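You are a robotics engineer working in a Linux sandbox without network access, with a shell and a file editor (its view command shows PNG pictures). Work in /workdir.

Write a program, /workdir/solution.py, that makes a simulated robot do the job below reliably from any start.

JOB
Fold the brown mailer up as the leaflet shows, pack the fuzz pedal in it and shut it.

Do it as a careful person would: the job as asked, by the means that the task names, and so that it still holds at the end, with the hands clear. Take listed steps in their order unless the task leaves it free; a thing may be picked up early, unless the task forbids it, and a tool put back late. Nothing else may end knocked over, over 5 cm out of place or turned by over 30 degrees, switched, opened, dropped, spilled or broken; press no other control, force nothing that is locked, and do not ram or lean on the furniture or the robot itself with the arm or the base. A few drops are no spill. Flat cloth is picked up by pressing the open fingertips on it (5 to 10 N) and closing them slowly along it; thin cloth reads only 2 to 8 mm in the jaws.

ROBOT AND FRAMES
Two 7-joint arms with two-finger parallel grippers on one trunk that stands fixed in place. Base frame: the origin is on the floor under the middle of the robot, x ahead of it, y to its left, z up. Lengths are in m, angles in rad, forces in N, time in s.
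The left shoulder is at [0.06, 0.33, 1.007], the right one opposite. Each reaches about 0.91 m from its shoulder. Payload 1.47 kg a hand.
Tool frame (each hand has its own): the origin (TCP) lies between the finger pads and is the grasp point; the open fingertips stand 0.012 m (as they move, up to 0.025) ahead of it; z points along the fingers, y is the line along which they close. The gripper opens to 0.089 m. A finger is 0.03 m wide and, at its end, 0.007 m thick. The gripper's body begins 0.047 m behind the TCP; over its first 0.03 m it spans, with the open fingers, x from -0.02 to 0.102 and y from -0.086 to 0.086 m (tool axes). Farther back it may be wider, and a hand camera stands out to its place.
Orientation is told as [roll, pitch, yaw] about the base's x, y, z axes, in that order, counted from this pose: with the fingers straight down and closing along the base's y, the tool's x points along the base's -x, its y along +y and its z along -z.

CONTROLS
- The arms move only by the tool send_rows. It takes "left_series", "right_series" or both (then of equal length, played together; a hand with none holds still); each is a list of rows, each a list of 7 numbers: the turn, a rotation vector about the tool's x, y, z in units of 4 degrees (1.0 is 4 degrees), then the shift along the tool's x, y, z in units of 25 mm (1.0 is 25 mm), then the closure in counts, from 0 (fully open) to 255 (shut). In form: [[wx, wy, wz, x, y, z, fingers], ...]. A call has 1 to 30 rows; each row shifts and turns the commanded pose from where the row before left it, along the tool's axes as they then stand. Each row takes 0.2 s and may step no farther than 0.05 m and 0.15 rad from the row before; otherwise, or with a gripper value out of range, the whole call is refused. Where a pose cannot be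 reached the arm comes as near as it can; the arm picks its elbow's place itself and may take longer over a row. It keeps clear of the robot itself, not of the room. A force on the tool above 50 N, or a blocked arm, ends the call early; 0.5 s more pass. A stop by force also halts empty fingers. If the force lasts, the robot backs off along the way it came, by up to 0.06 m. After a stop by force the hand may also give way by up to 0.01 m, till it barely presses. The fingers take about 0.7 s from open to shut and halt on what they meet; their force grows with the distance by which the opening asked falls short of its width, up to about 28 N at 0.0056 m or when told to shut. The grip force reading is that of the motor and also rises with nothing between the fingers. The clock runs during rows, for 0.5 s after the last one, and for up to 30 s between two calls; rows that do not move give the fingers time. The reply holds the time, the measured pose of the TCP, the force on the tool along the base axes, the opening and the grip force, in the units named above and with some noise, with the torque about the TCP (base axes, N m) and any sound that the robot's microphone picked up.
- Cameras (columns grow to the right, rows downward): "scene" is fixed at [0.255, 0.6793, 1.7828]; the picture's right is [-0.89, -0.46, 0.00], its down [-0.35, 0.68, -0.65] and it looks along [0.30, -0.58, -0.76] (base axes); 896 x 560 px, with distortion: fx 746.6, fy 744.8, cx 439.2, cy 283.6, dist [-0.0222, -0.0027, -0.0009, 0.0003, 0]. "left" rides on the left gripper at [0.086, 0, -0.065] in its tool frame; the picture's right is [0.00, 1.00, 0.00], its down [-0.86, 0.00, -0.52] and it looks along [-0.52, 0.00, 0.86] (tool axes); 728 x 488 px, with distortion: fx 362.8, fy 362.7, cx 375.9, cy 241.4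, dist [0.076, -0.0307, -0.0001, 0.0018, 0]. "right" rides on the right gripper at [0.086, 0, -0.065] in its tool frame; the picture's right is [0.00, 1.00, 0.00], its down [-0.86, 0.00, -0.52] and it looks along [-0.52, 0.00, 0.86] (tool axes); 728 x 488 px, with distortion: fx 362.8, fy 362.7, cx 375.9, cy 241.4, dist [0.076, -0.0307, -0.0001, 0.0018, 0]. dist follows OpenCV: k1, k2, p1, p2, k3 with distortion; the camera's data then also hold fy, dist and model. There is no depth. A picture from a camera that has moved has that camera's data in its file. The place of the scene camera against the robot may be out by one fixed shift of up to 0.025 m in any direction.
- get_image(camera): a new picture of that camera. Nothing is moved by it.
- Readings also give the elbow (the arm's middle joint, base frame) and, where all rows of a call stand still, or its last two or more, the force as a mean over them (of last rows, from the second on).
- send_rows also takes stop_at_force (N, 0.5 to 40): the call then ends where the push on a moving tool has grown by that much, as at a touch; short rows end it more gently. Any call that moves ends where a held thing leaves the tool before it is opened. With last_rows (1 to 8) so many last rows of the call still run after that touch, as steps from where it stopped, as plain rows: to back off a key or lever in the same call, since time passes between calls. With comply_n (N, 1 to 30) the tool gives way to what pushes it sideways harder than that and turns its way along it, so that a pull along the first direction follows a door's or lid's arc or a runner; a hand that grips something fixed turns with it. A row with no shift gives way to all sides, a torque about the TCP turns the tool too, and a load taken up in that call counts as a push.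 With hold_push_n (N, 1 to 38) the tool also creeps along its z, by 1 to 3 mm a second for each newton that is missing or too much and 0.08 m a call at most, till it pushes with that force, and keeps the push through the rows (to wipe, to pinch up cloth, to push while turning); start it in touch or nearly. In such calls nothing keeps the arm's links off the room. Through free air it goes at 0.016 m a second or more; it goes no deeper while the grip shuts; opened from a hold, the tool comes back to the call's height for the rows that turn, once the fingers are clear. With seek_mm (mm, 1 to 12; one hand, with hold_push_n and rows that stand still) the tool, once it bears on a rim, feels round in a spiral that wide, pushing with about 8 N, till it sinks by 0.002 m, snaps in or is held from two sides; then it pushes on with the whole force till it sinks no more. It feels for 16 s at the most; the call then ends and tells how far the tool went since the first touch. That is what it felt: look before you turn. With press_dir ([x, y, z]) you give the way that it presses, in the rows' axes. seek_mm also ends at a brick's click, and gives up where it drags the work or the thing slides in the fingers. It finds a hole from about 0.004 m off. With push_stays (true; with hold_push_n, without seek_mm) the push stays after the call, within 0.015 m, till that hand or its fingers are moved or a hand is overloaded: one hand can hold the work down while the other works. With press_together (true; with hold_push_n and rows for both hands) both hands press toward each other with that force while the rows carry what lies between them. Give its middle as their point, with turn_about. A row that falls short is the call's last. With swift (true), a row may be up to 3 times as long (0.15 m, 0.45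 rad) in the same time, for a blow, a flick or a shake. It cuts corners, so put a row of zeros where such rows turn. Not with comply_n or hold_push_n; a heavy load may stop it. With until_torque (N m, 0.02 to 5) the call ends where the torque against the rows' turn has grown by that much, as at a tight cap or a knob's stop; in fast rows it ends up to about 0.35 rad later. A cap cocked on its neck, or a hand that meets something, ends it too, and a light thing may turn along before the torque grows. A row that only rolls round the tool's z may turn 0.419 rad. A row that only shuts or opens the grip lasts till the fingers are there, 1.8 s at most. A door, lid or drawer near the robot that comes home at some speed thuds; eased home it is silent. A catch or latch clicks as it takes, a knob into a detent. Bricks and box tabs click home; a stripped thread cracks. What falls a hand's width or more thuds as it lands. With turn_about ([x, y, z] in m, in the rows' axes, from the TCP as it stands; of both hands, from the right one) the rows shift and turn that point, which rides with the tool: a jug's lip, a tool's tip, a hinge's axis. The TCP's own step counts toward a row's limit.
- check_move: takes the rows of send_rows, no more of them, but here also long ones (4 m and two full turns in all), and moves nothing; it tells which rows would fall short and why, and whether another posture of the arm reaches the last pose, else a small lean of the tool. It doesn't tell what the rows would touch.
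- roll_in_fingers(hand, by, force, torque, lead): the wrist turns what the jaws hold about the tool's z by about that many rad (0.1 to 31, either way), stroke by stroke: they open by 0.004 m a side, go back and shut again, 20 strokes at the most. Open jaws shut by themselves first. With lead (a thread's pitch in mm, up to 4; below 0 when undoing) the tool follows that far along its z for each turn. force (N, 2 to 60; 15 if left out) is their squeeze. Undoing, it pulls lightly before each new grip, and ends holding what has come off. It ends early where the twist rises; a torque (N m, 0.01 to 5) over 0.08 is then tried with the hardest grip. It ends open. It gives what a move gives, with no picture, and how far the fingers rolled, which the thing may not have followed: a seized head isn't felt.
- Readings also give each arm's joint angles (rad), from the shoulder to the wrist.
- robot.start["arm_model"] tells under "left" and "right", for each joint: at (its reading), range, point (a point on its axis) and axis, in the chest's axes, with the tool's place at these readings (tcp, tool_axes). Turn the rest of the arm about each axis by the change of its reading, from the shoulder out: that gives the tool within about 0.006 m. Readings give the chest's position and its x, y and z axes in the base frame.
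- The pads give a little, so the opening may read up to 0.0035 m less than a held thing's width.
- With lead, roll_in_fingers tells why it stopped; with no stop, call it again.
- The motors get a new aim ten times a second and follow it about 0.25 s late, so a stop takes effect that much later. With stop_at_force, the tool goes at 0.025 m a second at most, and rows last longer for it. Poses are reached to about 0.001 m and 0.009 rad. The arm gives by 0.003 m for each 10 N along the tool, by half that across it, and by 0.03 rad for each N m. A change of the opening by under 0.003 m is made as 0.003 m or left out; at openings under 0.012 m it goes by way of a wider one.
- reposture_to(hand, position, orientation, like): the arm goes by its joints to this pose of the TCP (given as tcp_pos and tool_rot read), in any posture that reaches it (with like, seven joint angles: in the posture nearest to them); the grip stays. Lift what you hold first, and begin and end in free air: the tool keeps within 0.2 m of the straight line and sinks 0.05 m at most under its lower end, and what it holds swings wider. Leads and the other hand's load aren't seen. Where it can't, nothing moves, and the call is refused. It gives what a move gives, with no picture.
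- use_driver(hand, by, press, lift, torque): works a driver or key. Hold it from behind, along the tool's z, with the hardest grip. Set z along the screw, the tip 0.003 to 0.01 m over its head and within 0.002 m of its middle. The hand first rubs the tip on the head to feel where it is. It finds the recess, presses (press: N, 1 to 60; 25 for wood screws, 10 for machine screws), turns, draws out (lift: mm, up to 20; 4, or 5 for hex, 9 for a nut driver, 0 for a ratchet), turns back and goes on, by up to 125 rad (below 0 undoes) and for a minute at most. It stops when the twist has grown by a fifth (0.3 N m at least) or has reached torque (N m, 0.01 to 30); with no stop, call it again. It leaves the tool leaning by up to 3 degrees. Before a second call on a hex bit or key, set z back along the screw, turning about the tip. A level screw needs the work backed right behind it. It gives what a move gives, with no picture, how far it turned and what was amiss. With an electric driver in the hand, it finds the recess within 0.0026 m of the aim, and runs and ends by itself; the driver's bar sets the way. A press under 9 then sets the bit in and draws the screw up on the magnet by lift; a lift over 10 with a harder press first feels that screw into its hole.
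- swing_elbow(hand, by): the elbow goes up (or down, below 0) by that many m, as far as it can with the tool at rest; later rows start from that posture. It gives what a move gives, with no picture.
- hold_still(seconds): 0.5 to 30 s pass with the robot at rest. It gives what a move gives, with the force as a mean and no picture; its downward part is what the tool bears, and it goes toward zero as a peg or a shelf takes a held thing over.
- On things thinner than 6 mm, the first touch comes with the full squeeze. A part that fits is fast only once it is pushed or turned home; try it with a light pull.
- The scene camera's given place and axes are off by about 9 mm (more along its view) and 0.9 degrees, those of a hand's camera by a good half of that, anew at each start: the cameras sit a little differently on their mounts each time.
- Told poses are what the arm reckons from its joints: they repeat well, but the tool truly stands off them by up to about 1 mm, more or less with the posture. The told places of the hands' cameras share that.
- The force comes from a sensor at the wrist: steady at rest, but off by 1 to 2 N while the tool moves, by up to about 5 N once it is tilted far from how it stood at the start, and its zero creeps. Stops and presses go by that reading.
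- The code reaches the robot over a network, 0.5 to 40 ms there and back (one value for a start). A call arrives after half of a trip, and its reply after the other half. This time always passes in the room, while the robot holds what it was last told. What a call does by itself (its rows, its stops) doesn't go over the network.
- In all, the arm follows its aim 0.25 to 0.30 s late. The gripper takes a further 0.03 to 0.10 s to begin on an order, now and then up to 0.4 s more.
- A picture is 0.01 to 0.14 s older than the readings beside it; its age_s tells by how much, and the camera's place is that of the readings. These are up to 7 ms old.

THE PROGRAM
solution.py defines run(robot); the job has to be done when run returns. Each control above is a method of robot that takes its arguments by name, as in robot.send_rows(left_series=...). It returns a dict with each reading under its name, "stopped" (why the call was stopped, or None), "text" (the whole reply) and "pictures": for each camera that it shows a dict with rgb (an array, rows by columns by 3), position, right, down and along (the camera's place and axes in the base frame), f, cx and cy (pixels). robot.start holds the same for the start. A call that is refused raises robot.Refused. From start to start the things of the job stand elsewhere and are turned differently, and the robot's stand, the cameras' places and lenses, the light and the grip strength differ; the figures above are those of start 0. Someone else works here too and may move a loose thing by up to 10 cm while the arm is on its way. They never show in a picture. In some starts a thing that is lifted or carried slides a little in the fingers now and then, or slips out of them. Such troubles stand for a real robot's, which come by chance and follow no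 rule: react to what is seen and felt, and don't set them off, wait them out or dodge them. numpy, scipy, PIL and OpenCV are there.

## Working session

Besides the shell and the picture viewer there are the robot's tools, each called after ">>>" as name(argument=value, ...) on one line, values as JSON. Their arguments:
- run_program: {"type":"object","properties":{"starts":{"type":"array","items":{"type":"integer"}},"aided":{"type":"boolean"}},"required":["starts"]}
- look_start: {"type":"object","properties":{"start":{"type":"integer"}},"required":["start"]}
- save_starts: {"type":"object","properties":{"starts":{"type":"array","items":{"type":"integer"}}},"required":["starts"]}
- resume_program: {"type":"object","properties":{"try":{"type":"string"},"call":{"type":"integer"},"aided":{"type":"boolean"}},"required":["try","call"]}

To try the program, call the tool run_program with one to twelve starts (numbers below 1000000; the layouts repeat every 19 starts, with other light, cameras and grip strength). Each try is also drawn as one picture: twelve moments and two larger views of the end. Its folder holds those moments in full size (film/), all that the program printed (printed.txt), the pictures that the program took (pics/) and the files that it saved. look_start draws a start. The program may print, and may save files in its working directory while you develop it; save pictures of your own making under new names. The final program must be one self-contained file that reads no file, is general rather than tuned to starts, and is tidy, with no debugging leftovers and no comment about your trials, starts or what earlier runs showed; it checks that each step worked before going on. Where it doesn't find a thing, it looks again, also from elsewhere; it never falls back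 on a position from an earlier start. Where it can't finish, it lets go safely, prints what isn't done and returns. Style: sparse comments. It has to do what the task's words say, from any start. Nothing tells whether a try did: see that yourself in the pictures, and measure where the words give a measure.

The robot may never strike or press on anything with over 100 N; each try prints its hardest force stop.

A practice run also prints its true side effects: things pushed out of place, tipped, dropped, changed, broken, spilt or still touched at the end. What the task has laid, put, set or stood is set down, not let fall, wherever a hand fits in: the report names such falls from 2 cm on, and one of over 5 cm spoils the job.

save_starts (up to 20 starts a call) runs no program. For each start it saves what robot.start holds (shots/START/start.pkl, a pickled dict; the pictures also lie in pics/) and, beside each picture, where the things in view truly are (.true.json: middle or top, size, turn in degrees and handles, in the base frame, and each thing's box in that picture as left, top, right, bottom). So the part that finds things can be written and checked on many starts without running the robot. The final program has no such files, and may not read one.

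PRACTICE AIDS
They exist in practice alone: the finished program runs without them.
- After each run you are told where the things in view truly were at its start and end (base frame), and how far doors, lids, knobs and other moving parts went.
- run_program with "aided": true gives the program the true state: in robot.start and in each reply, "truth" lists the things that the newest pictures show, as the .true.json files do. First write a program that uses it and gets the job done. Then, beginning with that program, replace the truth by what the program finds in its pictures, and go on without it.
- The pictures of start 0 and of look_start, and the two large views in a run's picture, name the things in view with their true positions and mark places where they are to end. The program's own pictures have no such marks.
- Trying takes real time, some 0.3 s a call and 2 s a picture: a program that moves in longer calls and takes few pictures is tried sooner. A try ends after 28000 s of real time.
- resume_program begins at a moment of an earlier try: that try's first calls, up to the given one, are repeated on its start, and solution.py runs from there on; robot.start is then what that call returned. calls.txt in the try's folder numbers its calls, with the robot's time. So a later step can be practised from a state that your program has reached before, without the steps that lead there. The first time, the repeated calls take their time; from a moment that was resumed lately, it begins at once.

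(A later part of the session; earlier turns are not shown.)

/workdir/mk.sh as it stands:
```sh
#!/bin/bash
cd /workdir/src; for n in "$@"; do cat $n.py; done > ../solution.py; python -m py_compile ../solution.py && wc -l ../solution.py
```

```bash
cd /workdir; sed -n 1,420p src/d_job.py
```

```text
FINGER = np.array([(x, s * np.interp(d, [0, 2, 9, 12], [4.5, 6, 6, 12]), -d)
                   for d in range(46) for x in (-15, 15) for s in (-1, 1)])


def behind(hinge, out, up, length, angle, R, lap):
    """Place of the shut fingertips where they bear on the back of a flap that stands at this angle."""
    along, back = out * cos(angle) + up * sin(angle), out * sin(angle) - up * cos(angle)
    z, finger = R[:, 2], FINGER @ R.T
    if z @ back > 0:
        away = unit(np.cross(np.cross(along, back), z))
        away *= np.sign(away @ (back + along))
        return hinge + length * along + lap * z + 1.5 * back - away * (finger[FINGER[:, 2] == -round(lap)] @ away).min()
    over = finger @ along <= lap
    return hinge + (length - lap) * along + back * (1.5 - (finger[over] @ back).min())


def upward(angle):
    """Direction of the lid, or of its tuck flap, at this angle forward from upright."""
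    return vec(0, -sin(angle), cos(angle))


LID_HINGE = vec(0, 44, 56.5)
SLIP = 0.7, 0.45


class Work:
    """The looks and moves that the steps of the job share."""

    def __init__(self, robot):
        self.bot, self.eyes = Bot(robot), Eyes(robot)
        self.troubles = Trouble, robot.Refused
        self.fold = self.eyes.state
        self.pinned = self.holder = self.carrier = None
        self.held, self.wall, self.packed = None, 0, False

    @property
    def box(self):
        return frame_of(self.eyes.state)

    def place(self, x, y, yaw=-90):
        return Frame((x, y, self.box.origin[2]), turn(Z, yaw))

    @property
    def middle(self):
        return (self.eyes.mat[0][1] + self.eyes.mat[1][1]) / 2

    @property
    def edge_place(self):
        """Where the front wall overhangs the table, so that a finger gets under it."""
        return self.place(self.eyes.edge + 0.075, np.clip(0.02, self.middle - 0.12, self.middle + 0.015))

    @property
    def inner_place(self):
        return self.place(max(0.44, self.eyes.edge + 0.1), np.clip(0.02, self.middle - 0.05, self.middle + 0.015))

    def home(self, side, turned=180):
        p, R, width = self.bot.aim[side]
        if p[2] < 1.0:
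            self.bot.move(side, (vec(*p[:2], 1.0), R, width), rest=1)
        self.bot.reposture(side, (0.43, -0.36 * side, 1.05), turned)

    def shot(self, side, pose):
        """A picture from this pose, in a list that is empty if the hand can't get there."""
        way = self.bot.round_way(side, pose)
        if not way:
            return []
        self.bot.move(side, *way, rest=2)
        return [self.eyes.shoot(side)]

    def survey(self):
        eyes = self.eyes
        for x, y in ((0.38, 0.08), (0.42, 0.2), (0.42, -0.05), (0.48, 0.08)):
            for side in (LEFT, RIGHT) if y > 0 else (RIGHT, LEFT):
                self.bot.reposture(side, (x, y - 0.16 * side, 1.15), 0)
                self.bot.grip(side, OPEN)
            shots = [eyes.shoot(side) for side in HAND]
            if eyes.find_mailer(shots, radius=0.3) and eyes.find_mat(shots) and eyes.find_pedal(shots):
                return
        raise Trouble("the mailer, the pedal or the table's edge is not to be seen")

    def overlook(self, side):
        """Looks at the flat blank from high up, and at the pedal if that is in view."""
        R, shots = upright(self.bot.aim[side][1]), []
        for shift in (0, 0.08, -0.08):
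            centre = self.box.at((0, 30, 0)) + shift * Y
            shots += self.shot(side, (vec(min(centre[0], 0.5), centre[1], centre[2] + 0.32) + 0.07 * R[:, 0], R, OPEN))
            if shots and self.eyes.find_mailer(shots):
                self.eyes.find_pedal(shots)
                return
        raise Trouble('the blank is not to be seen')

    def see(self, side, doubt=()):
        """Looks at the mailer from two places, and from higher up if those don't do."""
        if upright(self.bot.aim[side][1])[:, 0] @ self.box.R[:, 1] < -0.9:
            camera, tips = -Y, [(50, 0, 235), (150, -10, 235), (130, -20, 310), (40, 10, 310)]
        else:
            camera, tips = side * X, [(70, 70, 235), (90, -40, 235), (110, -20, 310), (90, 80, 310)]
        box, shots, found = self.box, [], False
        for u, v, z in tips:
            shots += self.shot(side, box.tool((u * side, v, z), lean(0, 0, camera), 70))
            found = len(shots) > 1 and self.eyes.find_mailer(shots, doubt)
            if found:
                break
        self.bot.move(side, self.parked(side, *self.bot.aim[side][1:]))
        if not found:
            raise Trouble('the mailer is not to be seen')
        return shots

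    def parked(self, side, R, width=0):
        return self.box.at((200 * side, 10, 195)), upright(R), width

    def reach(self, side, pose, back=50, via=(), then=()):
        self.bot.travel(side, self.parked(side, *pose[1:]), *via, backed(pose, back), then=[pose, *then])
        if back and self.bot.move(side, pose, speed=0.025, touch=8):
            raise Trouble(f'something is in the way of the {HAND[side]} hand')

    def withdraw(self, side, back=50, via=()):
        pose = backed(self.bot.aim[side], back)
        self.bot.move(side, pose, speed=0.1)
        self.bot.move(side, *via, self.parked(side, pose[1], pose[2]))

    def press(self, side, u, v, R, deep=8):
        z = 3 - (FINGER @ R.T)[:, 2].min()
        self.bot.move(side, self.box.tool((u, v, z + 12), R), speed=0.1)
        self.bot.move(side, self.box.tool((u, v, z - deep), R), speed=0.04, rest=2)

    def let_up(self, side):
        self.bot.move(side, raised(self.bot.aim[side], 25), speed=0.06)
        self.withdraw(side, 70)

    def pin(self, u, v, R):
        """The left hand presses the blank on the table there."""
        if self.pinned != (u, v):
            self.release()
            self.reach(LEFT, self.box.tool((u, v, 60), R), back=0)
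            self.pinned = u, v
            self.press(LEFT, u, v, R)

    def wall_pose(self, side, width=0, box=None):
        height = 41 if self.packed else 28
        tip = vec(30 * side, -44 - height * cos(self.wall), 1.5 + height * sin(self.wall))
        return (box or self.held).tool(tip, turn(X, 90 - self.wall) @ lean(25 * side, 0, side * X), width)

    def hold(self, side):
        """The hand on this side takes the box by its front wall, and draws it to its place on the mat."""
        if self.holder:
            self.release()
        self.see(side)
        self.held, self.wall = self.box, self.fold['front']
        self.reach(side, self.wall_pose(side, 16 if self.packed else 34), back=70)
        self.bot.move(side, self.wall_pose(side), speed=0.02, rest=4)
        if not 0.8 < self.bot.width(side) < 5:
            raise Trouble('the front wall is not in the fingers')
        self.release()
        self.holder, goal = side, self.inner_place
        if norm(goal.origin - self.held.origin) > 0.012 or abs(wrap(goal.yaw - self.held.yaw)) > 4:
            self.held = goal
            self.bot.move(side, self.wall_pose(side), speed=0.06, rate=0.3)
            self.fold.update(x=goal.origin[0], y=goal.origin[1], yaw=goal.yaw)

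    def begin(self, side):
        """The other hand holds the box, and this one has a look at it."""
        if self.holder != -side:
            self.hold(-side)
            self.see(side)

    def release(self):
        pinned, holder, self.pinned, self.holder = self.pinned, self.holder, None, None
        if pinned:
            self.let_up(LEFT)
        if holder:
            self.bot.grip(holder, 12 if self.packed else 24)
            self.withdraw(holder, 70)

    def let_go(self):
        """Gets both hands free and clear, whatever they were doing."""
        for side in sorted(HAND, key=lambda s: s == (self.holder or self.pinned and LEFT)):
            try:
                self.bot.aim[side] = (*self.bot.pose(side)[:2], self.bot.aim[side][2])
                if side == self.carrier and self.bot.width(side) > 15:
                    self.bot.move(side, raised(self.bot.aim[side], -100), speed=0.02, touch=3)
                if 0.8 < self.bot.width(side) < 48:
                    self.bot.grip(side, self.bot.width(side) + 12)
                if self.box.local(self.bot.tip(side))[2] < 160:
                    self.withdraw(side, 70)
                self.home(side)
            except self.troubles as trouble:
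                print('While letting go:', trouble)
        self.pinned = self.holder = self.carrier = None


class Pedal(Work):
    """Picks the pedal up and sets it down."""

    def in_box(self, point):
        return self.fold['front'] > 80 and (np.abs(self.box.local(point)[:2]) < (70, 44)).all()

    def seek_pedal(self, side):
        (front, _), (back, _) = self.eyes.mat
        self.home(side, 0)
        for y in (self.eyes.pedal.origin[1], self.middle - 0.1, self.middle + 0.1):
            if self.eyes.find_pedal(self.shot(side, (vec(0.65 * front + 0.35 * back, y, 1.1), DOWN, OPEN))):
                return
        raise Trouble('the pedal is not to be seen')

    def grasp(self, side, pedal, pitch, roll=0, width=43):
        """The hand on the pedal, its camera at the far end, leaning toward the shoulder by these angles."""
        out = pedal.origin - (0.06, -0.33 * side, 0)
        if pedal.R[:, 0] @ turn(Z, -20 * side * (not pitch)) @ out < 0:
            pedal = pedal.moved((0, 0, 0), turn(Z, 180))
        R = turn(X, np.copysign(roll, out @ pedal.R[:, 1])) @ lean(-pitch, 0, X)
        return pedal.tool((0, 0, max(9, 2 + 15 * sin(pitch) + (width / 2 + 4) * sin(roll))), R, width)

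    def pick(self, side, spot=None):
        """Lifts the pedal, as upright as the hand can reach it and the spot. Gives the hand's pitch and roll."""
        bot = self.bot
        for _ in range(5):
            pedal = self.eyes.pedal
            width = 56 if self.in_box(pedal.origin) else 76
            for pitch, roll in ((0, 0), (14, 0), (28, 0), (0, 10), (20, 10), (32, 12), (0, 18), (20, 18)):
                grasp = self.grasp(side, pedal, pitch, roll, width)
                way = bot.round_way(side, backed(grasp, 170), [grasp] + ([self.grasp(side, spot, pitch)] if spot else []))
                if way:
                    break
            else:
                raise Trouble('the pedal is out of reach')
            bot.move(side, *way, backed(grasp, 110), rest=2)
            if not self.eyes.find_pedal([self.eyes.shoot(side)]):
                self.seek_pedal(side)
            elif norm(self.eyes.pedal.origin - pedal.origin) < 0.015 and abs(wrap(2 * (self.eyes.pedal.yaw - pedal.yaw))) < 16:
                break
            else:
                bot.move(side, backed(grasp, 170))
        else:
            raise Trouble("the pedal doesn't stay in its place")
        grasp = min((self.grasp(side, self.eyes.pedal, pitch, roll, width), self.grasp(side, pedal, pitch, roll, width)),
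                    key=lambda pose: pose[1][:, 0] @ grasp[1][:, 0] < 0)
        bot.move(side, backed(grasp, 35), speed=0.08)
        if bot.move(side, grasp, speed=0.025, touch=5):
            raise Trouble('a finger has landed on something beside the pedal')
        narrow = raised(grasp, -(width - 46) / 2 * sin(roll))[0] - grasp[1][:, 2] * (ahead(46) - ahead(width)) / 1000
        bot.move(side, (narrow, grasp[1], 46), speed=0.01, rest=1)
        self.carrier = side
        bot.grip(side, 0)
        self.carry(side, raised(bot.aim[side], 15), speed=0.04)
        return pitch, roll

    def carry(self, side, *way, **how):
        touched = self.bot.move(side, *[(p, R, 0) for p, R, _ in way], carrying=True, **{'speed': 0.1, **how})
        if not 16 < self.bot.width(side) < 47:
            raise Trouble('the pedal is not in the fingers')
        return touched

    def set_down(self, side, pose):
        self.carry(side, raised(pose, 12), speed=0.06)
        self.carry(side, raised(pose, -8), speed=0.01, touch=3)
        self.bot.grip(side, self.bot.width(side) + 10)
        self.carrier = None
        self.bot.move(side, backed(self.bot.aim[side], 110), speed=0.08, rest=2)

    def move_pedal(self, side, spot, pitch):
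        pose = self.grasp(side, spot, pitch)
        self.carry(side, raised(pose, 15))
        self.set_down(side, pose)
        self.eyes.pedal = spot
        self.eyes.find_pedal([self.eyes.shoot(side)])
        self.bot.move(side, backed(self.bot.aim[side], 70))


class Job(Pedal):
    def route(self):
        """The places through which the blank is slid. Wide turns are made at the middle of the mat's front."""
        box, goal = self.box, self.edge_place
        angle = wrap(goal.yaw - box.yaw)
        if abs(angle) < 40:
            return [goal]
        yaws = box.yaw + np.linspace(0, angle - np.copysign(15, angle), int(abs(angle) / 60) + 2)
        stops = [self.place(self.eyes.edge + 0.125, self.middle + 0.03, yaw).moved((0, -31, 0)) for yaw in yaws]
        return stops[norm(stops[0].origin - box.origin) < 0.045:] + [goal]

    def room(self):
        """Tells for a place of the pedal how many mm it has to spare beside the blank's way and the hands."""
        blank = np.concatenate([t * rims[0] + (1 - t) * rims[0].mean(0) for *_, rims in PANELS.values() for t in (1, 0.5)])
        stops = [self.box, *self.route()]
        taken = [a.toward(b, t).at(blank) for a, b in zip(stops, stops[1:]) for t in np.linspace(0.2, 1, 9)]
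        for u, v in ((330, 100), (150, 140)):
            taken.append(self.inner_place.at(plane(np.arange(-u, u + 1, 10), np.arange(-100, v + 1, 10), 0).reshape(-1, 3)))
        now, later = cKDTree(self.box.at(blank)), cKDTree(np.concatenate(taken))

        def spare(pedal):
            rim = pedal.at(PEDAL[:len(PEDAL) // 2:2])
            return min(1000 * now.query(rim)[0].min() - 5, 1000 * later.query(rim)[0].min() - 12)
        return spare

    def clear_way(self, spare):
        (_, right), (back, left) = self.eyes.mat
        side = RIGHT if self.eyes.pedal.origin[1] < self.middle + 0.05 else LEFT

        def merit(spot):
            out = (spot.origin - (0.06, -0.33 * side, 0))[:2]
            return min(spare(spot), 25) - 1000 * max(0, norm(out - 0.1 * spot.R[:2, 0]) - 0.67) - 100 * max(0.66, norm(out))

        spots = [self.place(x, y, yaw) for x in np.arange(back - 0.04, back - 0.2, -0.015)
                 for y in np.arange(right + 0.03, left - 0.025, 0.015) for yaw in (-60, -30, 0, 30, 60)]
        spot = max(spots, key=merit)
        self.home(-side)
        self.home(side)
        self.move_pedal(side, spot, self.pick(side, spot)[0])
        self.overlook(side)

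    def slide(self, goal):
        """One stroke with the open fingertips. They slip on the card, so they go farther than it is to go."""
        bot, box = self.bot, self.box
        shift, angle = box.local(goal.origin) * (1, 1, 0), wrap(goal.yaw - box.yaw)
        part = min(1, 130 / (norm(shift) + 1), 60 / (abs(angle) + 0.1))
        shift, angle = shift * part, angle * part
        spot = vec(0, 25, 0) - 0.3 * shift * (1, 0.8, 0)
        spot[1] = max(spot[1], 10)
        shift = shift + turn(Z, angle) @ spot - spot
        side = LEFT if box.at(spot + shift / 2)[1] > 0.02 else RIGHT
        table = self.place(*box.at(spot)[:2])
        end = table.local(box.at(spot + shift / SLIP[0]))

        def pose(t, z):
            return table.tool(end * t + z * Z, turn(Z, angle / SLIP[1] * (t - 0.5)) @ lean(0, 0, Y), OPEN)

        if abs(bot.aim[-side][0][1]) < 0.33:
            self.home(-side)
        bot.travel(side, pose(0, 150), pose(0, 18), then=[pose(0.5, 0), pose(1, 0)])
        touched = bot.move(side, pose(0, -12), speed=0.01, touch=4)
        card = table.local(bot.tip(side))[2]
        if not touched or card > 14:
            raise Trouble('the fingertips have not met the blank')
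        self.eyes.state['z'] += (card - 3) / 1000
        bot.move(side, pose(0, card - 4.5), speed=0.02, rest=1)
        bot.move(side, *[pose(t, card - 4.5) for t in np.linspace(0.2, 1, 5)], speed=0.06, rate=0.5, rest=1)
        bot.move(side, pose(1, card + 12), speed=0.04)
        bot.move(side, pose(1, 150))
        self.overlook(side)

    def in_place(self, slack=1):
        miss, angle = self.edge_place.local(self.box.origin), wrap(self.edge_place.yaw - self.box.yaw)
        return abs(miss[0]) < 15 * slack and abs(miss[1]) < 5 * slack and abs(angle) < 3 * slack

    def square_up(self, slack):
        for _ in range(14):
            spare = self.room()
            if spare(self.eyes.pedal) < 0 and not self.in_place(2):
                self.clear_way(spare)
            elif self.in_place(slack):
                return
            else:
                self.slide(self.route()[0])
        raise Trouble("the blank won't come to the table's edge")

    def lay_out(self):
        """Slides the blank to the table's edge, lid away from the robot, and gauges the cameras on it."""
        self.survey()
        self.square_up(3)
        if not self.eyes.calibrated:
            shots = []
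            for side in HAND:
                self.home(-side)
                self.home(side, 90)
                for camera in (-side * X, Y, side * X):
                    shots += self.shot(side, self.box.tool(vec(0, 30, 255) + 50 * camera, lean(0, 0, camera), OPEN))
            self.eyes.calibrate(shots)
            self.eyes.find_pedal(shots)
        if not self.eyes.calibrated:
            raise Trouble("the cameras' views of the blank don't agree")
        self.square_up(1)
        self.home(LEFT)
        self.home(RIGHT, 270)

    def crease_back(self, side):
        """The front is lifted from the table's edge while the back wall is held down, so the lid ends raised."""
        if not self.in_place(1.4):
            self.lay_out()
        self.pin(-30, 78, lean(-35, 18, Y))
        self.see(side)
        if not self.in_place(1.4):
            raise Trouble('the blank has been moved')
        bot, box, R = self.bot, self.box, lean(0, -30, X)

        def pose(a):
            return box.tool(behind(vec(0, 44, 1.5), -Y, Z, 143.5, a, R, 16), R)

        self.reach(side, pose(-4), back=45, via=[box.tool((20, -70, 130), lean(0, -10, X))])
        bot.move(side, *map(pose, range(0, 91, 5)), speed=0.1, rest=2)
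        bot.move(side, *map(pose, range(85, 29, -5)), speed=0.15)
        R = lean(20, 0, X)
        bot.move(side, box.tool((0, -115, 90), lean(0, -20, X)), box.tool((20, -100, 150), lean(10, -5, X)),
                 box.tool((70, -10, 150), R))
        self.release()
        bot.move(side, box.tool((45, 18, 60), R))
        self.press(side, 45, 18, R, deep=4)
        self.pin(-45, 20, lean(-40, 0, -Y))
        self.let_up(side)

    def fold_front(self, side):
        self.pin(-45, 20, lean(-40, 0, -Y))
        bot, box, start = self.bot, self.box, round(self.fold['front'])

        def pose(a):
            R = lean(np.interp(a, [80, 110], [0, 10]), np.interp(a, [80, 110], [-30, -25]), X)
            return box.tool(behind(vec(15, -44, 1.5), -Y, Z, 55.5, a, R, 14), R)

        self.reach(side, pose(start - 10), back=45, via=[box.tool((35, -70, 130), lean(0, -10, X))])
        bot.move(side, *map(pose, range(start - 5, 146, 5)), pose(150), speed=0.06, rest=2)
        bot.move(side, *map(pose, range(145, 59, -10)), speed=0.1)
        self.withdraw(side, 20, via=[box.tool((40, -80, 130), lean(10, -10, X))])

    def fold_back(self, side):
        self.pin(-120, -5, lean(-40, 0, -Y))
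        self.see(side)
        bot, box, R, start = self.bot, self.box, lean(25, 0, X), round(self.fold['back'])

        def pose(a):
```

```bash
cd /workdir; sed -n 421,900p src/d_job.py
```

```text
            return box.tool(behind(vec(0, 44, 1.5), Y, Z, 186, a, R, 22), R)

        first = pose(start - 6)
        clear = first[0] + 0.015 * box.R[:, 1], *first[1:]
        self.reach(side, first, back=0, via=[backed(clear, 70), clear])
        bot.move(side, *map(pose, range(start, 146, 5)), pose(148), speed=0.1, rest=2)
        bot.move(side, *map(pose, range(140, 59, -10)), speed=0.15)
        self.withdraw(side, 60)

    def fold_ears(self, side):
        self.begin(side)
        box, R = self.box, lean(52 * side, 0, -Y)
        for end, wall in ((-1, 'front'), (1, 'back')):
            hinge, out, inward = vec(72 * side, end * (44 + 15 * cos(self.fold[wall])), 15), side * X, -end * Y

            def pose(a):
                along, back = out * cos(a) + inward * sin(a), out * sin(a) - inward * cos(a)
                radius = np.interp(a, [30, 80], [34, 27])
                return box.tool(hinge + radius * along + back * (1.5 - (FINGER[:48] @ R.T @ back).min()), R)

            self.reach(side, pose(-20))
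            self.bot.move(side, *map(pose, range(-15, 151, 5)), speed=0.06, rest=2)
            self.bot.move(side, *map(pose, range(150, 69, -10)), speed=0.1)
            self.withdraw(side, 60)

    def roll(self, side):
        """The holding hand tilts the box, a finger gets under the side flap and rolls it over the ears."""
        self.begin(side)
        bot, box, clicks = self.bot, self.box, self.bot.clicks
        far = 77 if self.fold['outer wall', -side] > 60 else 194
        lifted = self.held.moved((0, 0, 2), turn(Y, -side * np.degrees(np.arcsin(50 / (far + 194)))), (-side * far, 0, 0))

        def pose(a):
            R = lean(side * np.interp(a, [40, 90], [35, 20]), 0, -Y)
            return box.tool(behind(vec(75.5 * side, 0, 1.5), side * X, Z, 119, a, R, np.interp(a, [20, 60], [28, 20])), R)

        def jaws(u, z, width):
            return box.tool(((u + width / 2) * side, -3, z), lean(0, -12, -Y), width)

        def top(z):
            return box.tool((72 * side, 0, z), lean(15 * side, -5, -Y))

        self.reach(side, box.tool((222 * side, 0, 14), lean(35 * side, 0, -Y)))
        bot.move(-side, self.wall_pose(-side, box=lifted), speed=0.05, rest=2)
        bot.move(side, pose(20), speed=0.08)
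        bot.move(-side, self.wall_pose(-side), speed=0.04, rest=1)
        bot.move(side, *map(pose, range(25, 61, 5)), speed=0.08)
        self.wall = self.fold['front'] = 90
        bot.move(-side, self.wall_pose(-side), speed=0.03, rate=0.3)
        bot.move(side, *map(pose, range(65, 96, 5)), speed=0.08, rest=1)
        bot.move(side, box.tool((62 * side, -3, 100), lean(15 * side, -12, -Y)), jaws(45, 88, 0), speed=0.05)
        bot.move(side, *[jaws(45, 88, w) for w in range(5, 51, 5)], rest=2)
        bot.move(side, jaws(38, 72, 50), jaws(38, 57, 50), jaws(40, 45, 50), jaws(42, 35, 48), speed=0.03, rest=1)
        bot.move(side, jaws(48, 25, 38), jaws(56, 22, 26), jaws(62, 22, 16), jaws(72.5, 22, 0), speed=0.012, rest=4)
        width = bot.width(side)
        bot.move(side, jaws(60, 22, 25), rest=3)
        bot.move(side, jaws(60, 72, 25), speed=0.1)
        if not 7 < width < 11.5:
            raise Trouble(f'the {HAND[side]} wall is not rolled over')
        for z in (51, 49, 47):
            bot.move(side, top(72), speed=0.1, rest=3)
            bot.move(side, top(z), speed=0.02, rest=2)
            if bot.clicks > clicks:
                break
        self.withdraw(side, 40)

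    def square_back(self, side):
        self.begin(side)
        box, R = self.box, lean(25 * side, 0, side * X)

        def pose(a):
            return box.tool(behind(vec(25 * side, 44, 1.5), Y, Z, 186, a, R, 22), R)

        start = round(min(self.fold['back'] + self.fold['lid'], 80))
        self.reach(side, pose(start - 12), via=[box.tool((150 * side, 150, 215), R)])
        self.bot.move(side, *map(pose, range(start - 10, 98, 5)), pose(100), speed=0.06, rest=2)
        self.bot.move(side, *map(pose, range(95, 69, -5)), speed=0.1)
        self.withdraw(side, 50)

    def open_lid(self, side):
        self.begin(side)
        box = self.box

        def pose(a):
            R = lean(20 * side, np.interp(a, [0, 60], [-15, -5]), -Y)
            length = np.interp(a, [20, 60], [131, 105])
            return box.tool(behind(LID_HINGE + 25 * side * X, -Y, Z, length, 90 + a, R, 20), R)

        self.reach(side, pose(-25), back=30)
        self.bot.move(side, *map(pose, range(-20, 91, 5)), speed=0.08, rest=2)
        self.bot.move(side, *map(pose, range(90, 29, -10)), speed=0.1)
        self.withdraw(side, 60)

    def pedal_inside(self):
        offset, angle = self.box.local(self.eyes.pedal.origin), wrap(2 * (self.eyes.pedal.yaw - self.box.yaw)) / 2
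        return abs(offset[0]) < 20 and abs(offset[1]) + abs(angle) * 0.8 < 18

    def pack(self):
        self.release()
        side = RIGHT if self.box.local(self.eyes.pedal.origin)[0] > -60 else LEFT
        self.home(-side)
        self.home(side)
        pitch, roll = self.pick(side)
        if pitch or roll:
            self.carry(side, *self.beside(side, pitch))
            self.move_pedal(side, self.box.moved((160 * side, 10, 0), turn(Z, 30 * side)), pitch)
            self.pick(side)

        def over(z):
            return self.box.tool((0, -2, z), lean(0, 0, side * X), 43)

        if not self.in_box(self.bot.tip(side)):
            self.carry(side, *self.beside(side, 0), self.box.tool((160 * side, -2, 30), lean(0, 0, side * X), 43))
        self.carry(side, raised(self.bot.aim[side], 85 - self.box.local(self.bot.tip(side))[2]))
        for _ in range(4):
            box = self.box
            self.carry(side, over(85), rest=2)
            if self.eyes.find_mailer([self.eyes.shoot(side)]) and norm(self.box.origin - box.origin) < 0.01:
                if not self.carry(side, over(78), over(24), speed=0.025, touch=5):
                    break
                self.carry(side, raised(self.bot.aim[side], 85 - self.box.local(self.bot.tip(side))[2]))
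        else:
            self.carry(side, self.box.tool((160 * side, -2, 85), lean(0, 0, side * X), 43))
            raise Trouble("the pedal won't go into the box")
        self.set_down(side, over(12))
        self.bot.move(side, self.parked(side, *self.bot.aim[side][1:]))
        self.packed = self.eyes.find_pedal(self.see(side)) and self.pedal_inside()
        if not self.packed:
            raise Trouble("the pedal doesn't lie in the box")

    def beside(self, side, pitch):
        """The way of the pedal round the open lid."""
        p, R, _ = self.bot.aim[side]
        u, v, _ = self.box.local(self.bot.tip(side))
        R = turn(Z, 30 * side) @ lean(-pitch * side, 0, side * X)
        return [self.box.tool((max(u * side, 165) * side, v, 30), R, 43), self.box.tool((165 * side, 10, 30), R, 43)]

    def fold_tuck(self, side):
        self.begin(side)
        bot, box, lid, start = self.bot, self.box, self.fold['lid'], round(self.fold['tuck'])

        def pose(a, width=0):
            along = upward(lid + a)
            return box.tool(LID_HINGE + 85 * upward(lid) + 27 * along + 44 * side * X, axes(-side * X, -along), width)

        self.reach(side, pose(start, 44), back=60, then=[pose(55), pose(105)])
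        bot.move(side, pose(start), speed=0.02, rest=4)
        bot.move(side, *map(pose, range(start + 5, 103, 5)), pose(105), rate=0.5, rest=2)
        bot.move(side, *map(pose, range(95, 54, -10)))
        bot.grip(side, 24)
        self.withdraw(side, 70)

    def fold_wing(self, side):
        """A fingertip pushes the wing up, then the jaws press it flat against the lid."""
        self.begin(side)
        bot, box, lid, out = self.bot, self.box, self.fold['lid'], side * X

        def place(give):
            along, inward = upward(lid + give), upward(lid + give + 90)
            return LID_HINGE + 64.5 * out + 36 * along, inward, axes(-sin(80) * out - cos(80) * along, along)

        def push(a):
            hinge, inward, R = place(np.interp(a, [0, 20, 50, 85], [0, 24, 24, 12]))
            back = out * sin(a) - inward * cos(a)
            edge = hinge + 28 * (out * cos(a) + inward * sin(a))
            return box.tool(edge + back * (1.5 - (FINGER[:48] @ R.T @ back).min()), R)

        def jaws(a, width=None):
            hinge, inward, R = place(np.interp(a, [85, 120], [12, 0]))
            front = 28 * sin(a) - 1.5 * cos(a)
            width = front + np.interp(a, [120, 150], [22, 1.5]) if width is None else width
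            return box.tool(hinge + (28 * cos(a) + 1.5 * sin(a) + 2) * out + (front - width / 2) * inward, R, width)

        self.reach(side, push(-25), back=40)
        bot.move(side, *map(push, range(-20, 86, 5)), speed=0.06)
        bot.move(side, *[jaws(85, w) for w in range(0, 50, 5)], jaws(85), rest=2)
        bot.move(side, *map(jaws, range(90, 171, 5)), speed=0.02, rest=2)
        bot.move(side, (*jaws(176)[:2], 0), speed=0.02, rest=4)
        bot.move(side, *map(jaws, range(160, 74, -10)), speed=0.04)
        self.withdraw(side, 50)

    def shut(self, side):
        """The rear finger brings the lid down, while the front one keeps the tuck flap bent in."""
        self.release()
        self.see(side)
        bot, hold = self.bot, lean(-14, 0, -X)
        self.reach(LEFT, self.box.tool((-82, -2, 75), hold, 56))
        bot.move(LEFT, self.box.tool((-82, -2, 50), hold, 56), speed=0.02, rest=2)
        box, start = self.box, min(round(self.fold['lid']), 45)

        def jaws(rear, across, width):
            R = turn(across, -12) @ axes(np.cross(X, across), X)
            return box.tool(rear + across * width / 2 + 25 * X - 15 * R[:, 0], R, width)

        def pushing(lid, tilt, width):
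            across = upward(90 + tilt)
            if lid < 10:
                return jaws(LID_HINGE + 85 * upward(lid) + 11 * upward(180 + tilt) - 1.5 * across, across, width)
            outer = upward(lid - 90)
            rear = LID_HINGE + np.interp(lid, [10, 45], [74, 63]) * upward(lid) + 1.5 * outer
            return jaws(rear + outer * max(0, 6 * across @ outer), across, width)

        def tucking(lid, tuck, radius):
            rear = LID_HINGE + 63 * upward(lid) + 1.5 * upward(lid - 90)
            front = LID_HINGE + 85 * upward(lid) + radius * upward(lid + tuck) + 1.5 * upward(lid + tuck - 90)
            return jaws(rear, unit(front - rear), norm(front - rear))

        self.reach(side, pushing(start - 10, 0, np.interp(start, [0, 35], [62, 86])), back=70)
        bot.move(side, *[pushing(a, 0, np.interp(a, [0, 35], [62, 76])) for a in range(start, 46, 5)], speed=0.08)
        bot.move(side, tucking(47, 40, 42), speed=0.03, rest=2)
        bot.move(side, *[tucking(47, a, np.interp(a, [60, 116], [38, 28])) for a in range(48, 117, 4)], speed=0.02, rest=3)
        bot.move(side, *[tucking(a, 116, np.interp(a, [47, 67], [28, 21])) for a in range(49, 68, 2)], speed=0.02, rest=1)
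        bot.move(side, pushing(68, 20, 44), speed=0.02, rest=2)
        bot.move(side, *[pushing(a, np.interp(a, [68, 85], [20, 0]), 44) for a in range(70, 97, 2)], speed=0.02, rest=3)
        bot.move(side, raised(bot.aim[side], 25), speed=0.02)
        self.withdraw(side, 50)
        self.let_up(LEFT)

    def attempt(self, what, step):
        for _ in range(4):
            try:
                return step()
            except self.troubles as trouble:
                print(f'Could not yet {what}: {trouble}')
                self.let_go()
        raise Trouble(f'could not {what}')

    def crease(self, what, step, side, expected, slack):
        """Runs a folding step till the pictures show its creases at their expected angles, less the slack."""
        def done():
            return all((self.fold[name] - angle) * np.sign(angle) > -slack for name, angle in expected.items())

        for attempt in range(4):
            try:
                if attempt and not (self.holder or self.pinned):
                    self.see(side, [*expected, *self.loose()])
                if not done():
                    step(side)
                    self.fold.update(expected)
                    self.see(side, expected)
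                if done():
                    return
            except self.troubles as trouble:
                print(f'Could not yet {what}: {trouble}')
                self.let_go()
        raise Trouble(f'could not {what}')

    def loose(self):
        return [name for name in ('front', 'back', 'lid') if self.fold[name]]

    def make_tray(self):
        self.crease('raise the lid', self.crease_back, RIGHT, {'back': 37}, 15)
        self.crease('fold up the front wall', self.fold_front, RIGHT, {'front': 74}, 12)
        self.crease('fold up the back wall', self.fold_back, RIGHT, {'back': 69}, 11)
        for side in (LEFT, RIGHT):
            ears = {('front ear', side): 76, ('back ear', side): 76}
            self.crease(f'fold in the {HAND[side]} ears', self.fold_ears, side, ears, 18)
        for side in (RIGHT, LEFT):
            wall = {(name, side): 88 for name in ('outer wall', 'wall top', 'inner wall')}
            self.crease(f'roll over the {HAND[side]} wall', self.roll, side, wall, 15)
        self.crease('square the back wall', self.square_back, LEFT, {'back': 90}, 5)
        self.crease('bend back the lid', self.open_lid, LEFT, {'lid': -43}, 8)

    def close(self):
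        self.crease('fold the tuck flap', self.fold_tuck, LEFT, {'tuck': 53}, 13)
        for side in (LEFT, RIGHT):
            self.crease(f'fold the {HAND[side]} wing of the lid', self.fold_wing, side, {('wing', side): 95}, 10)
        self.crease('shut the lid', self.shut, RIGHT, {'lid': 91}, 6)

    def work(self):
        self.attempt("slide the blank to the table's edge", self.lay_out)
        self.make_tray()
        self.attempt('pack the pedal', self.pack)
        self.close()
```

```bash
cd /workdir; cat src/y_log.py src/z5.py src/z6.py; cat dev/t4.py; ls runs | tail -20; nproc; free -g
```

```text
import sys, pickle, json
KEYS = {'front wall': 'front', 'back wall': 'back', 'lid': 'lid', 'tuck flap': 'tuck'}
for s_, n_ in HAND.items():
    KEYS.update({n_ + ' ' + a.replace('wing', 'lid wing'): (a, s_) for a in ('wing', 'front ear', 'back ear', 'outer wall', 'wall top', 'inner wall')})
def short(k): return k[0].upper() if isinstance(k, str) else HAND[k[1]][0] + {'wall top': 'T'}.get(k[0], k[0][0].upper())
KNOWN = {}; LOG = open('log.txt', 'w')
def log(*a): print(*a, file=LOG, flush=True)
def note_truth(r):
    t = r.get('truth') or []
    for x in (t['things'] if isinstance(t, dict) else t): KNOWN[x['name']] = x
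def true_state():
    m = KNOWN['brown mailer']
    return dict(x=m['centre'][0], y=m['centre'][1], yaw=m['yaw'], **{}) | {v: KNOWN['brown mailer ' + k]['now'] for k, v in KEYS.items() if 'brown mailer ' + k in KNOWN}
class Spy:
    """dev only: logs calls, truth changes and joints"""
    def __init__(s, robot):
        s.r = robot; s.start = dict(robot.start); s.n = 0; s.last = {}; s.Refused = robot.Refused; s.fn = None; s.q = []; s.line = []; s.fmax = {}; s.t = 0; s.pics = []
        if not s.start.get('arm_model'): s.start['arm_model'] = pickle.load(open('/workdir/shots/0/start.pkl', 'rb'))['arm_model']
        note_truth(s.start)
    def step(s):
        f = sys._getframe(2); names = []
        while f:
            if isinstance(f.f_locals.get('self'), Job): names.append(f.f_code.co_name)
            f = f.f_back
        names = [n for n in names if n not in ('make_tray', 'work', 'attempt', 'crease', 'close', '<lambda>', 'square_up', 'begin')][::-1]
        if len(names) > 1 and names[0] in ('lay_out', 'pack') and names[1] not in ('home', 'shot', 'carry', 'release'): return names[1]
        return names[0] if names else '-'
    def flush(s):
        if s.fn: log(f'{s.n0}-{s.n} t{s.t:.0f} {s.fn}:', ' '.join(s.line), '| F', *[f'{h[0]}{v:.0f}' for h, v in s.fmax.items()])
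        s.line = []; s.fmax = {}; s.n0 = s.n + 1
    def __getattr__(s, name):
        def call(**k):
            fn = s.step()
            if fn != s.fn: s.flush(); s.fn = fn
            r = getattr(s.r, name)(**k)
            if name == 'check_move':
                if 'short' in r['text']: s.line.append('{' + re.sub(r' \(1 is at the shoulder\)|hand would fall short|row [\d, ]+', '', r['text'])[:90] + '}')
                return r
            s.n += 1; note_truth(r); s.t = r.get('time_s', s.t)
            ch = []
            if name == 'get_image': s.pics.append(s.n)
            if 'brown mailer' in KNOWN:
                for key, v in true_state().items():
                    if key in CREASES and abs(v - s.last.get(key, 0)) > 6: ch.append(f'{short(key)}{v:.0f}'); s.last[key] = v
                m = KNOWN['brown mailer']; b = np.r_[np.array(m['centre']) * 1000, m['yaw']]
                if np.abs(b - s.last.get('b', 0)).max() > 2.1: ch.append('@%.0f,%.0f,%.0f/%.0f' % tuple(b)); s.last['b'] = b
            if 'fuzz pedal' in KNOWN:
                m = KNOWN['fuzz pedal']; b = np.r_[np.array(m['centre']) * 1000, m['yaw'], m['tilt']]
                if np.abs(b - s.last.get('p', 0)).max() > 3: ch.append('P%.0f,%.0f,%.0f/%.0f/%.0f' % tuple(b)); s.last['p'] = b
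            for h in HAND.values():
                if (h + '_series' in k and name == 'send_rows') or k.get('hand') == h:
                    s.fmax[h] = max(s.fmax.get(h, 0), norm(r[h + '_contact_force']))
                    s.q.append((s.n, fn, h, *[np.round(r[h + a], 4).tolist() for a in ('_tcp_pos', '_tool_rot', '_joint angles', '_contact_force', '_grip_width')]))
            keep = [l for l in r.get('text', '').split('\n') if l and not l.startswith(('left_', 'right_', 'chest', 'time_s', 'left joints allow', 'right joints allow'))]
            if keep and name != 'get_image': ch.append('<' + ('touch' if 'as much as was asked' in ' '.join(keep) else ' | '.join(keep)[:110]) + '>')
            if ch: s.line.append(f'[{s.n}]' + ','.join(ch))
            return r
        return call
    def done(s):
        s.flush(); json.dump(s.q, open('q.json', 'w'))
def trial(robot, body):
    spy = Spy(robot); job = Job(spy); eyes = job.eyes; looks = []
    fm, fp, cal, settle = eyes.find_mailer, eyes.find_pedal, eyes.calibrate, eyes.settle; Q = []
    def err(doubt=()):
        if 'brown mailer' not in KNOWN: return ''
        t = true_state(); e = eyes.state
        return '%.0f,%.0f/%.1f' % (1000 * (e['x'] - t['x']), 1000 * (e['y'] - t['y']), wrap(e['yaw'] - t['yaw'])) + ''.join(
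            f' {short(k)}={e[k]:.0f}({t[k]:.0f})' for k in CREASES if k in t and (k in doubt or (isinstance(k, str) and abs(e[k] - t[k]) > 3.5)))
    def settle2(*a): r = settle(*a); Q.append(r[0]); return r
    def keep(kind, shots, before, doubt=()):
        looks.append(dict(n=spy.n, kind=kind, calls=spy.pics[-len(shots):], sides=[s.side for s in shots], before=before, after=dict(eyes.state), doubt=list(doubt), truth=true_state() if KNOWN else None,
                          mat=eyes.mat, edge=eyes.edge, white=eyes.white, cal=eyes.calibrated, pedal=eyes.pedal and (eyes.pedal.origin, eyes.pedal.yaw), job=(job.pinned, job.holder, job.held and (job.held.origin, job.held.R), job.wall, job.packed), aim=dict(job.bot.aim)))
        pickle.dump(looks, open('looks.pkl', 'wb'))
    def fm2(shots, doubt=(), **k):
        Q.clear(); b = dict(eyes.state); ok = fm(shots, doubt, **k); spy.line.append(f'(q{max(Q):.2f}{"*" * (len(Q) > 1)} {err(doubt)})'); keep('m', shots, b, doubt); return ok
    def fp2(shots):
        ok = fp(shots); p = KNOWN.get('fuzz pedal')
        spy.line.append('(p-)' if not ok else '(p%.0f,%.0f/%.0f)' % (*(1000 * (eyes.pedal.origin - p['centre'])[:2]), wrap(2 * (eyes.pedal.yaw - p['yaw'])) / 2) if p else '(p)'); return ok
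    def cal2(shots):
        b = dict(eyes.state); cal(shots); spy.line.append(f'(cal{len(shots)} {eyes.calibrated} {err()} z{eyes.state["z"]:.4f} edge{eyes.edge:.3f})'); keep('c', shots, b)
    eyes.find_mailer, eyes.find_pedal, eyes.calibrate, eyes.settle = fm2, fp2, cal2, settle2
    def print2(*a): spy.line.append('!!' + ' '.join(map(str, a))[:200]); sys.stdout.write(f'[{spy.n}] ' + ' '.join(map(str, a))[:200] + '\n')
    globals()['print'] = lambda *a, **k: __import__('builtins').print(*a, **k) if k else print2(*a)
    try: body(job); print('END ok', spy.t)
    except Trouble as e: print('TROUBLE', e)
    finally: spy.done()
def run(robot): trial(robot, lambda j: j.work())
def run(robot): trial(robot, lambda j: j.attempt('lay out', j.lay_out))
import sys,time,os,pickle,numpy as np,cv2
os.makedirs('/tmp/w%s'%sys.argv[1],exist_ok=True); os.chdir('/tmp/w%s'%sys.argv[1])
M={}; exec(open('/workdir/dev/mj.py').read(),M); Rot=M['Rot']; mujoco=M['mujoco']
k=int(sys.argv[1]); edge,ym,m,yaw,p,py=pickle.load(open('/workdir/dev/layouts.pkl','rb'))[k]
src=open('/workdir/dev/mj.py').read().replace('size="0.046 0.022 0.0155"','size="0.045 0.0215 0.0105"').replace("{pedal[1]} 0.7456","{pedal[1]} 0.7436").replace("abs(s.width(h)-(0.044 if","abs(s.width(h)-(0.043 if")
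src=src.replace('<geom name="table#"','<geom priority="1" friction="0.33" name="table#"')
M={}; exec(src,M)
class R(M['Fake']):
    def get_image(s,camera):
        p,Rt=s.pose(camera); m,d=s.m,s.d; pos=p+Rt@[0.086,0,-0.065]; C=Rt@np.array([[0,1,0],[-0.857,0,-0.515],[-0.515,0,0.857]]).T
        tp=pos+[0.002,-0.002,0.001]@Rt.T
        v,u=np.mgrid[:488*2,:728*2]; ray=np.stack([((u-0.5)/2-376)/363,((v-0.5)/2-241)/363,np.ones(u.shape)],-1)@C.T; g=tp+ray*((0.73-tp[2])/np.minimum(ray[...,2:],-1e-3))
        im=np.zeros(u.shape+(3,),np.uint8)+np.uint8([130,118,104]); im[(g[...,0]>edge+0.004)&(g[...,1]>ym-0.25)]=200
        im[(g[...,0]>edge+0.024)&(g[...,0]<edge+0.424)&(abs(g[...,1]-ym)<0.226)]=(70,95,120); F=[]
        for i in range(1,m.ngeom):
            kk=m.geom_dataid[i]; vv=m.mesh_vert[m.mesh_vertadr[kk]:][:m.mesh_vertnum[kk]] if kk>=0 else np.array([[a,b,e] for a in(-1,1) for b in(-1,1) for e in(-1,1)])*m.geom_size[i]
            w=(vv@d.geom_xmat[i].reshape(3,3).T+d.geom_xpos[i]-tp)@C; n=s.names[i]
            if w[:,2].min()<0.02: continue
            hand=n.split()[-1] in('tip','finger') or not n.islower()
            F.append((-(np.linalg.norm(w,axis=1).mean() if hand else 5 if n!='pedal' else 2),i,cv2.convexHull(np.int32(8*(2*(w[:,:2]/w[:,2:]*363+(376,241))+0.5))),(30,30,30) if hand else (180,102,60) if n=='pedal' else (150,127,101)))
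        for _,_,h,c in sorted(F,key=lambda f:f[:2]): cv2.fillConvexPoly(im,h,c,shift=3)
        im=cv2.resize(im,(728,488),interpolation=cv2.INTER_AREA); s.last=im
        return {'truth':s.truth(),'pictures':{camera:dict(rgb=im,position=pos,right=C[:,0],down=C[:,1],along=C[:,2],f=363,fy=363,cx=376,cy=241,dist=[0]*5)}}
    def reposture_to(s,hand,position,orientation,like):
        Rg=M['rot_of'](orientation); p0,R0,g=s.cmd[hand]
        s.run({hand:(np.array(position),Rg,g)},2.0); s.run({},0.3); s.q[hand],e=s.arm[hand].ik(np.array(position),Rg,np.array(like),40,0.3); return s.reply()
    def check_move(s,**k):
        (h,rows),=k.items(); h=h[:-7]; p,Rt,_=s.cmd[h]; q=s.q[h]
        for r in np.array(rows):
            p=p+Rt@r[3:6]*0.025; Rt=Rt@Rot.from_rotvec(np.radians(4*r[:3])).as_matrix()
            if np.hypot(*(p-0.25*Rt[:,2]-[0.06,0.33 if h=='left' else -0.33,0])[:2])>0.705: return {'text':'short: stretched'}
        return {'text':''}
G={}; exec(''.join(open(f'/workdir/src/{n}.py').read() for n in ('a_base','b_see','c_eyes','d_job','y_log',sys.argv[2])),G)
def tele(self,goal):
    a=r.m.jnt_qposadr[r.m.body('floor').jntadr[0]]; r.d.qpos[a:a+2]=goal.origin[:2]; r.d.qpos[a+3:a+7]=np.roll(Rot.from_matrix(goal.R).as_quat(),1); self.fold['z']=0.73
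    self.home(-1); self.home(1); self.overlook(1)
G['Job'].slide=tele
t=time.time(); r=R(x=m[0],y=m[1],yaw=yaw,edge=edge+0.004,pedal=(*p,py),start=k)
try: G['run'](r)
finally: print(time.time()-t); r.snap('end'); r.save(); cv2.imwrite('/workdir/dbg/last.png',r.last[...,::-1])
023_start0
024_start0
025_start0
026_start0
027_start0
028_start0
029_start0
030_start0
031_start0
032_start0
033_start0
034_start0
035_start0
036_start0
037_start12
037_start15
037_start17
037_start2
037_start5
037_start8
2
               total        used        free      shared  buff/cache   available
Mem:               3           0           3           0           0           3
Swap:              0           0           0
```

View /workdir/start0/pics/000_scene.png

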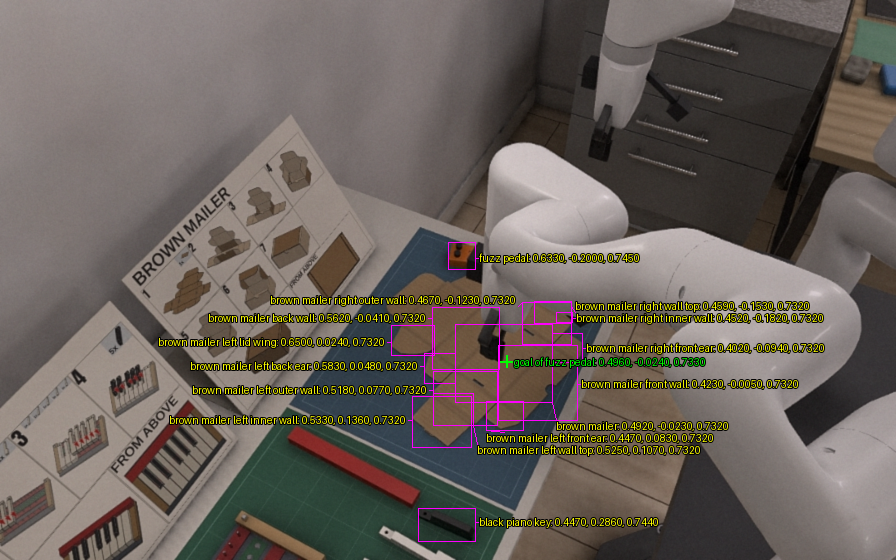

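```bash
cd /workdir; ./mk.sh a_base b_see c_eyes d_job y_log z6
```

```text
1336 ../solution.py
```

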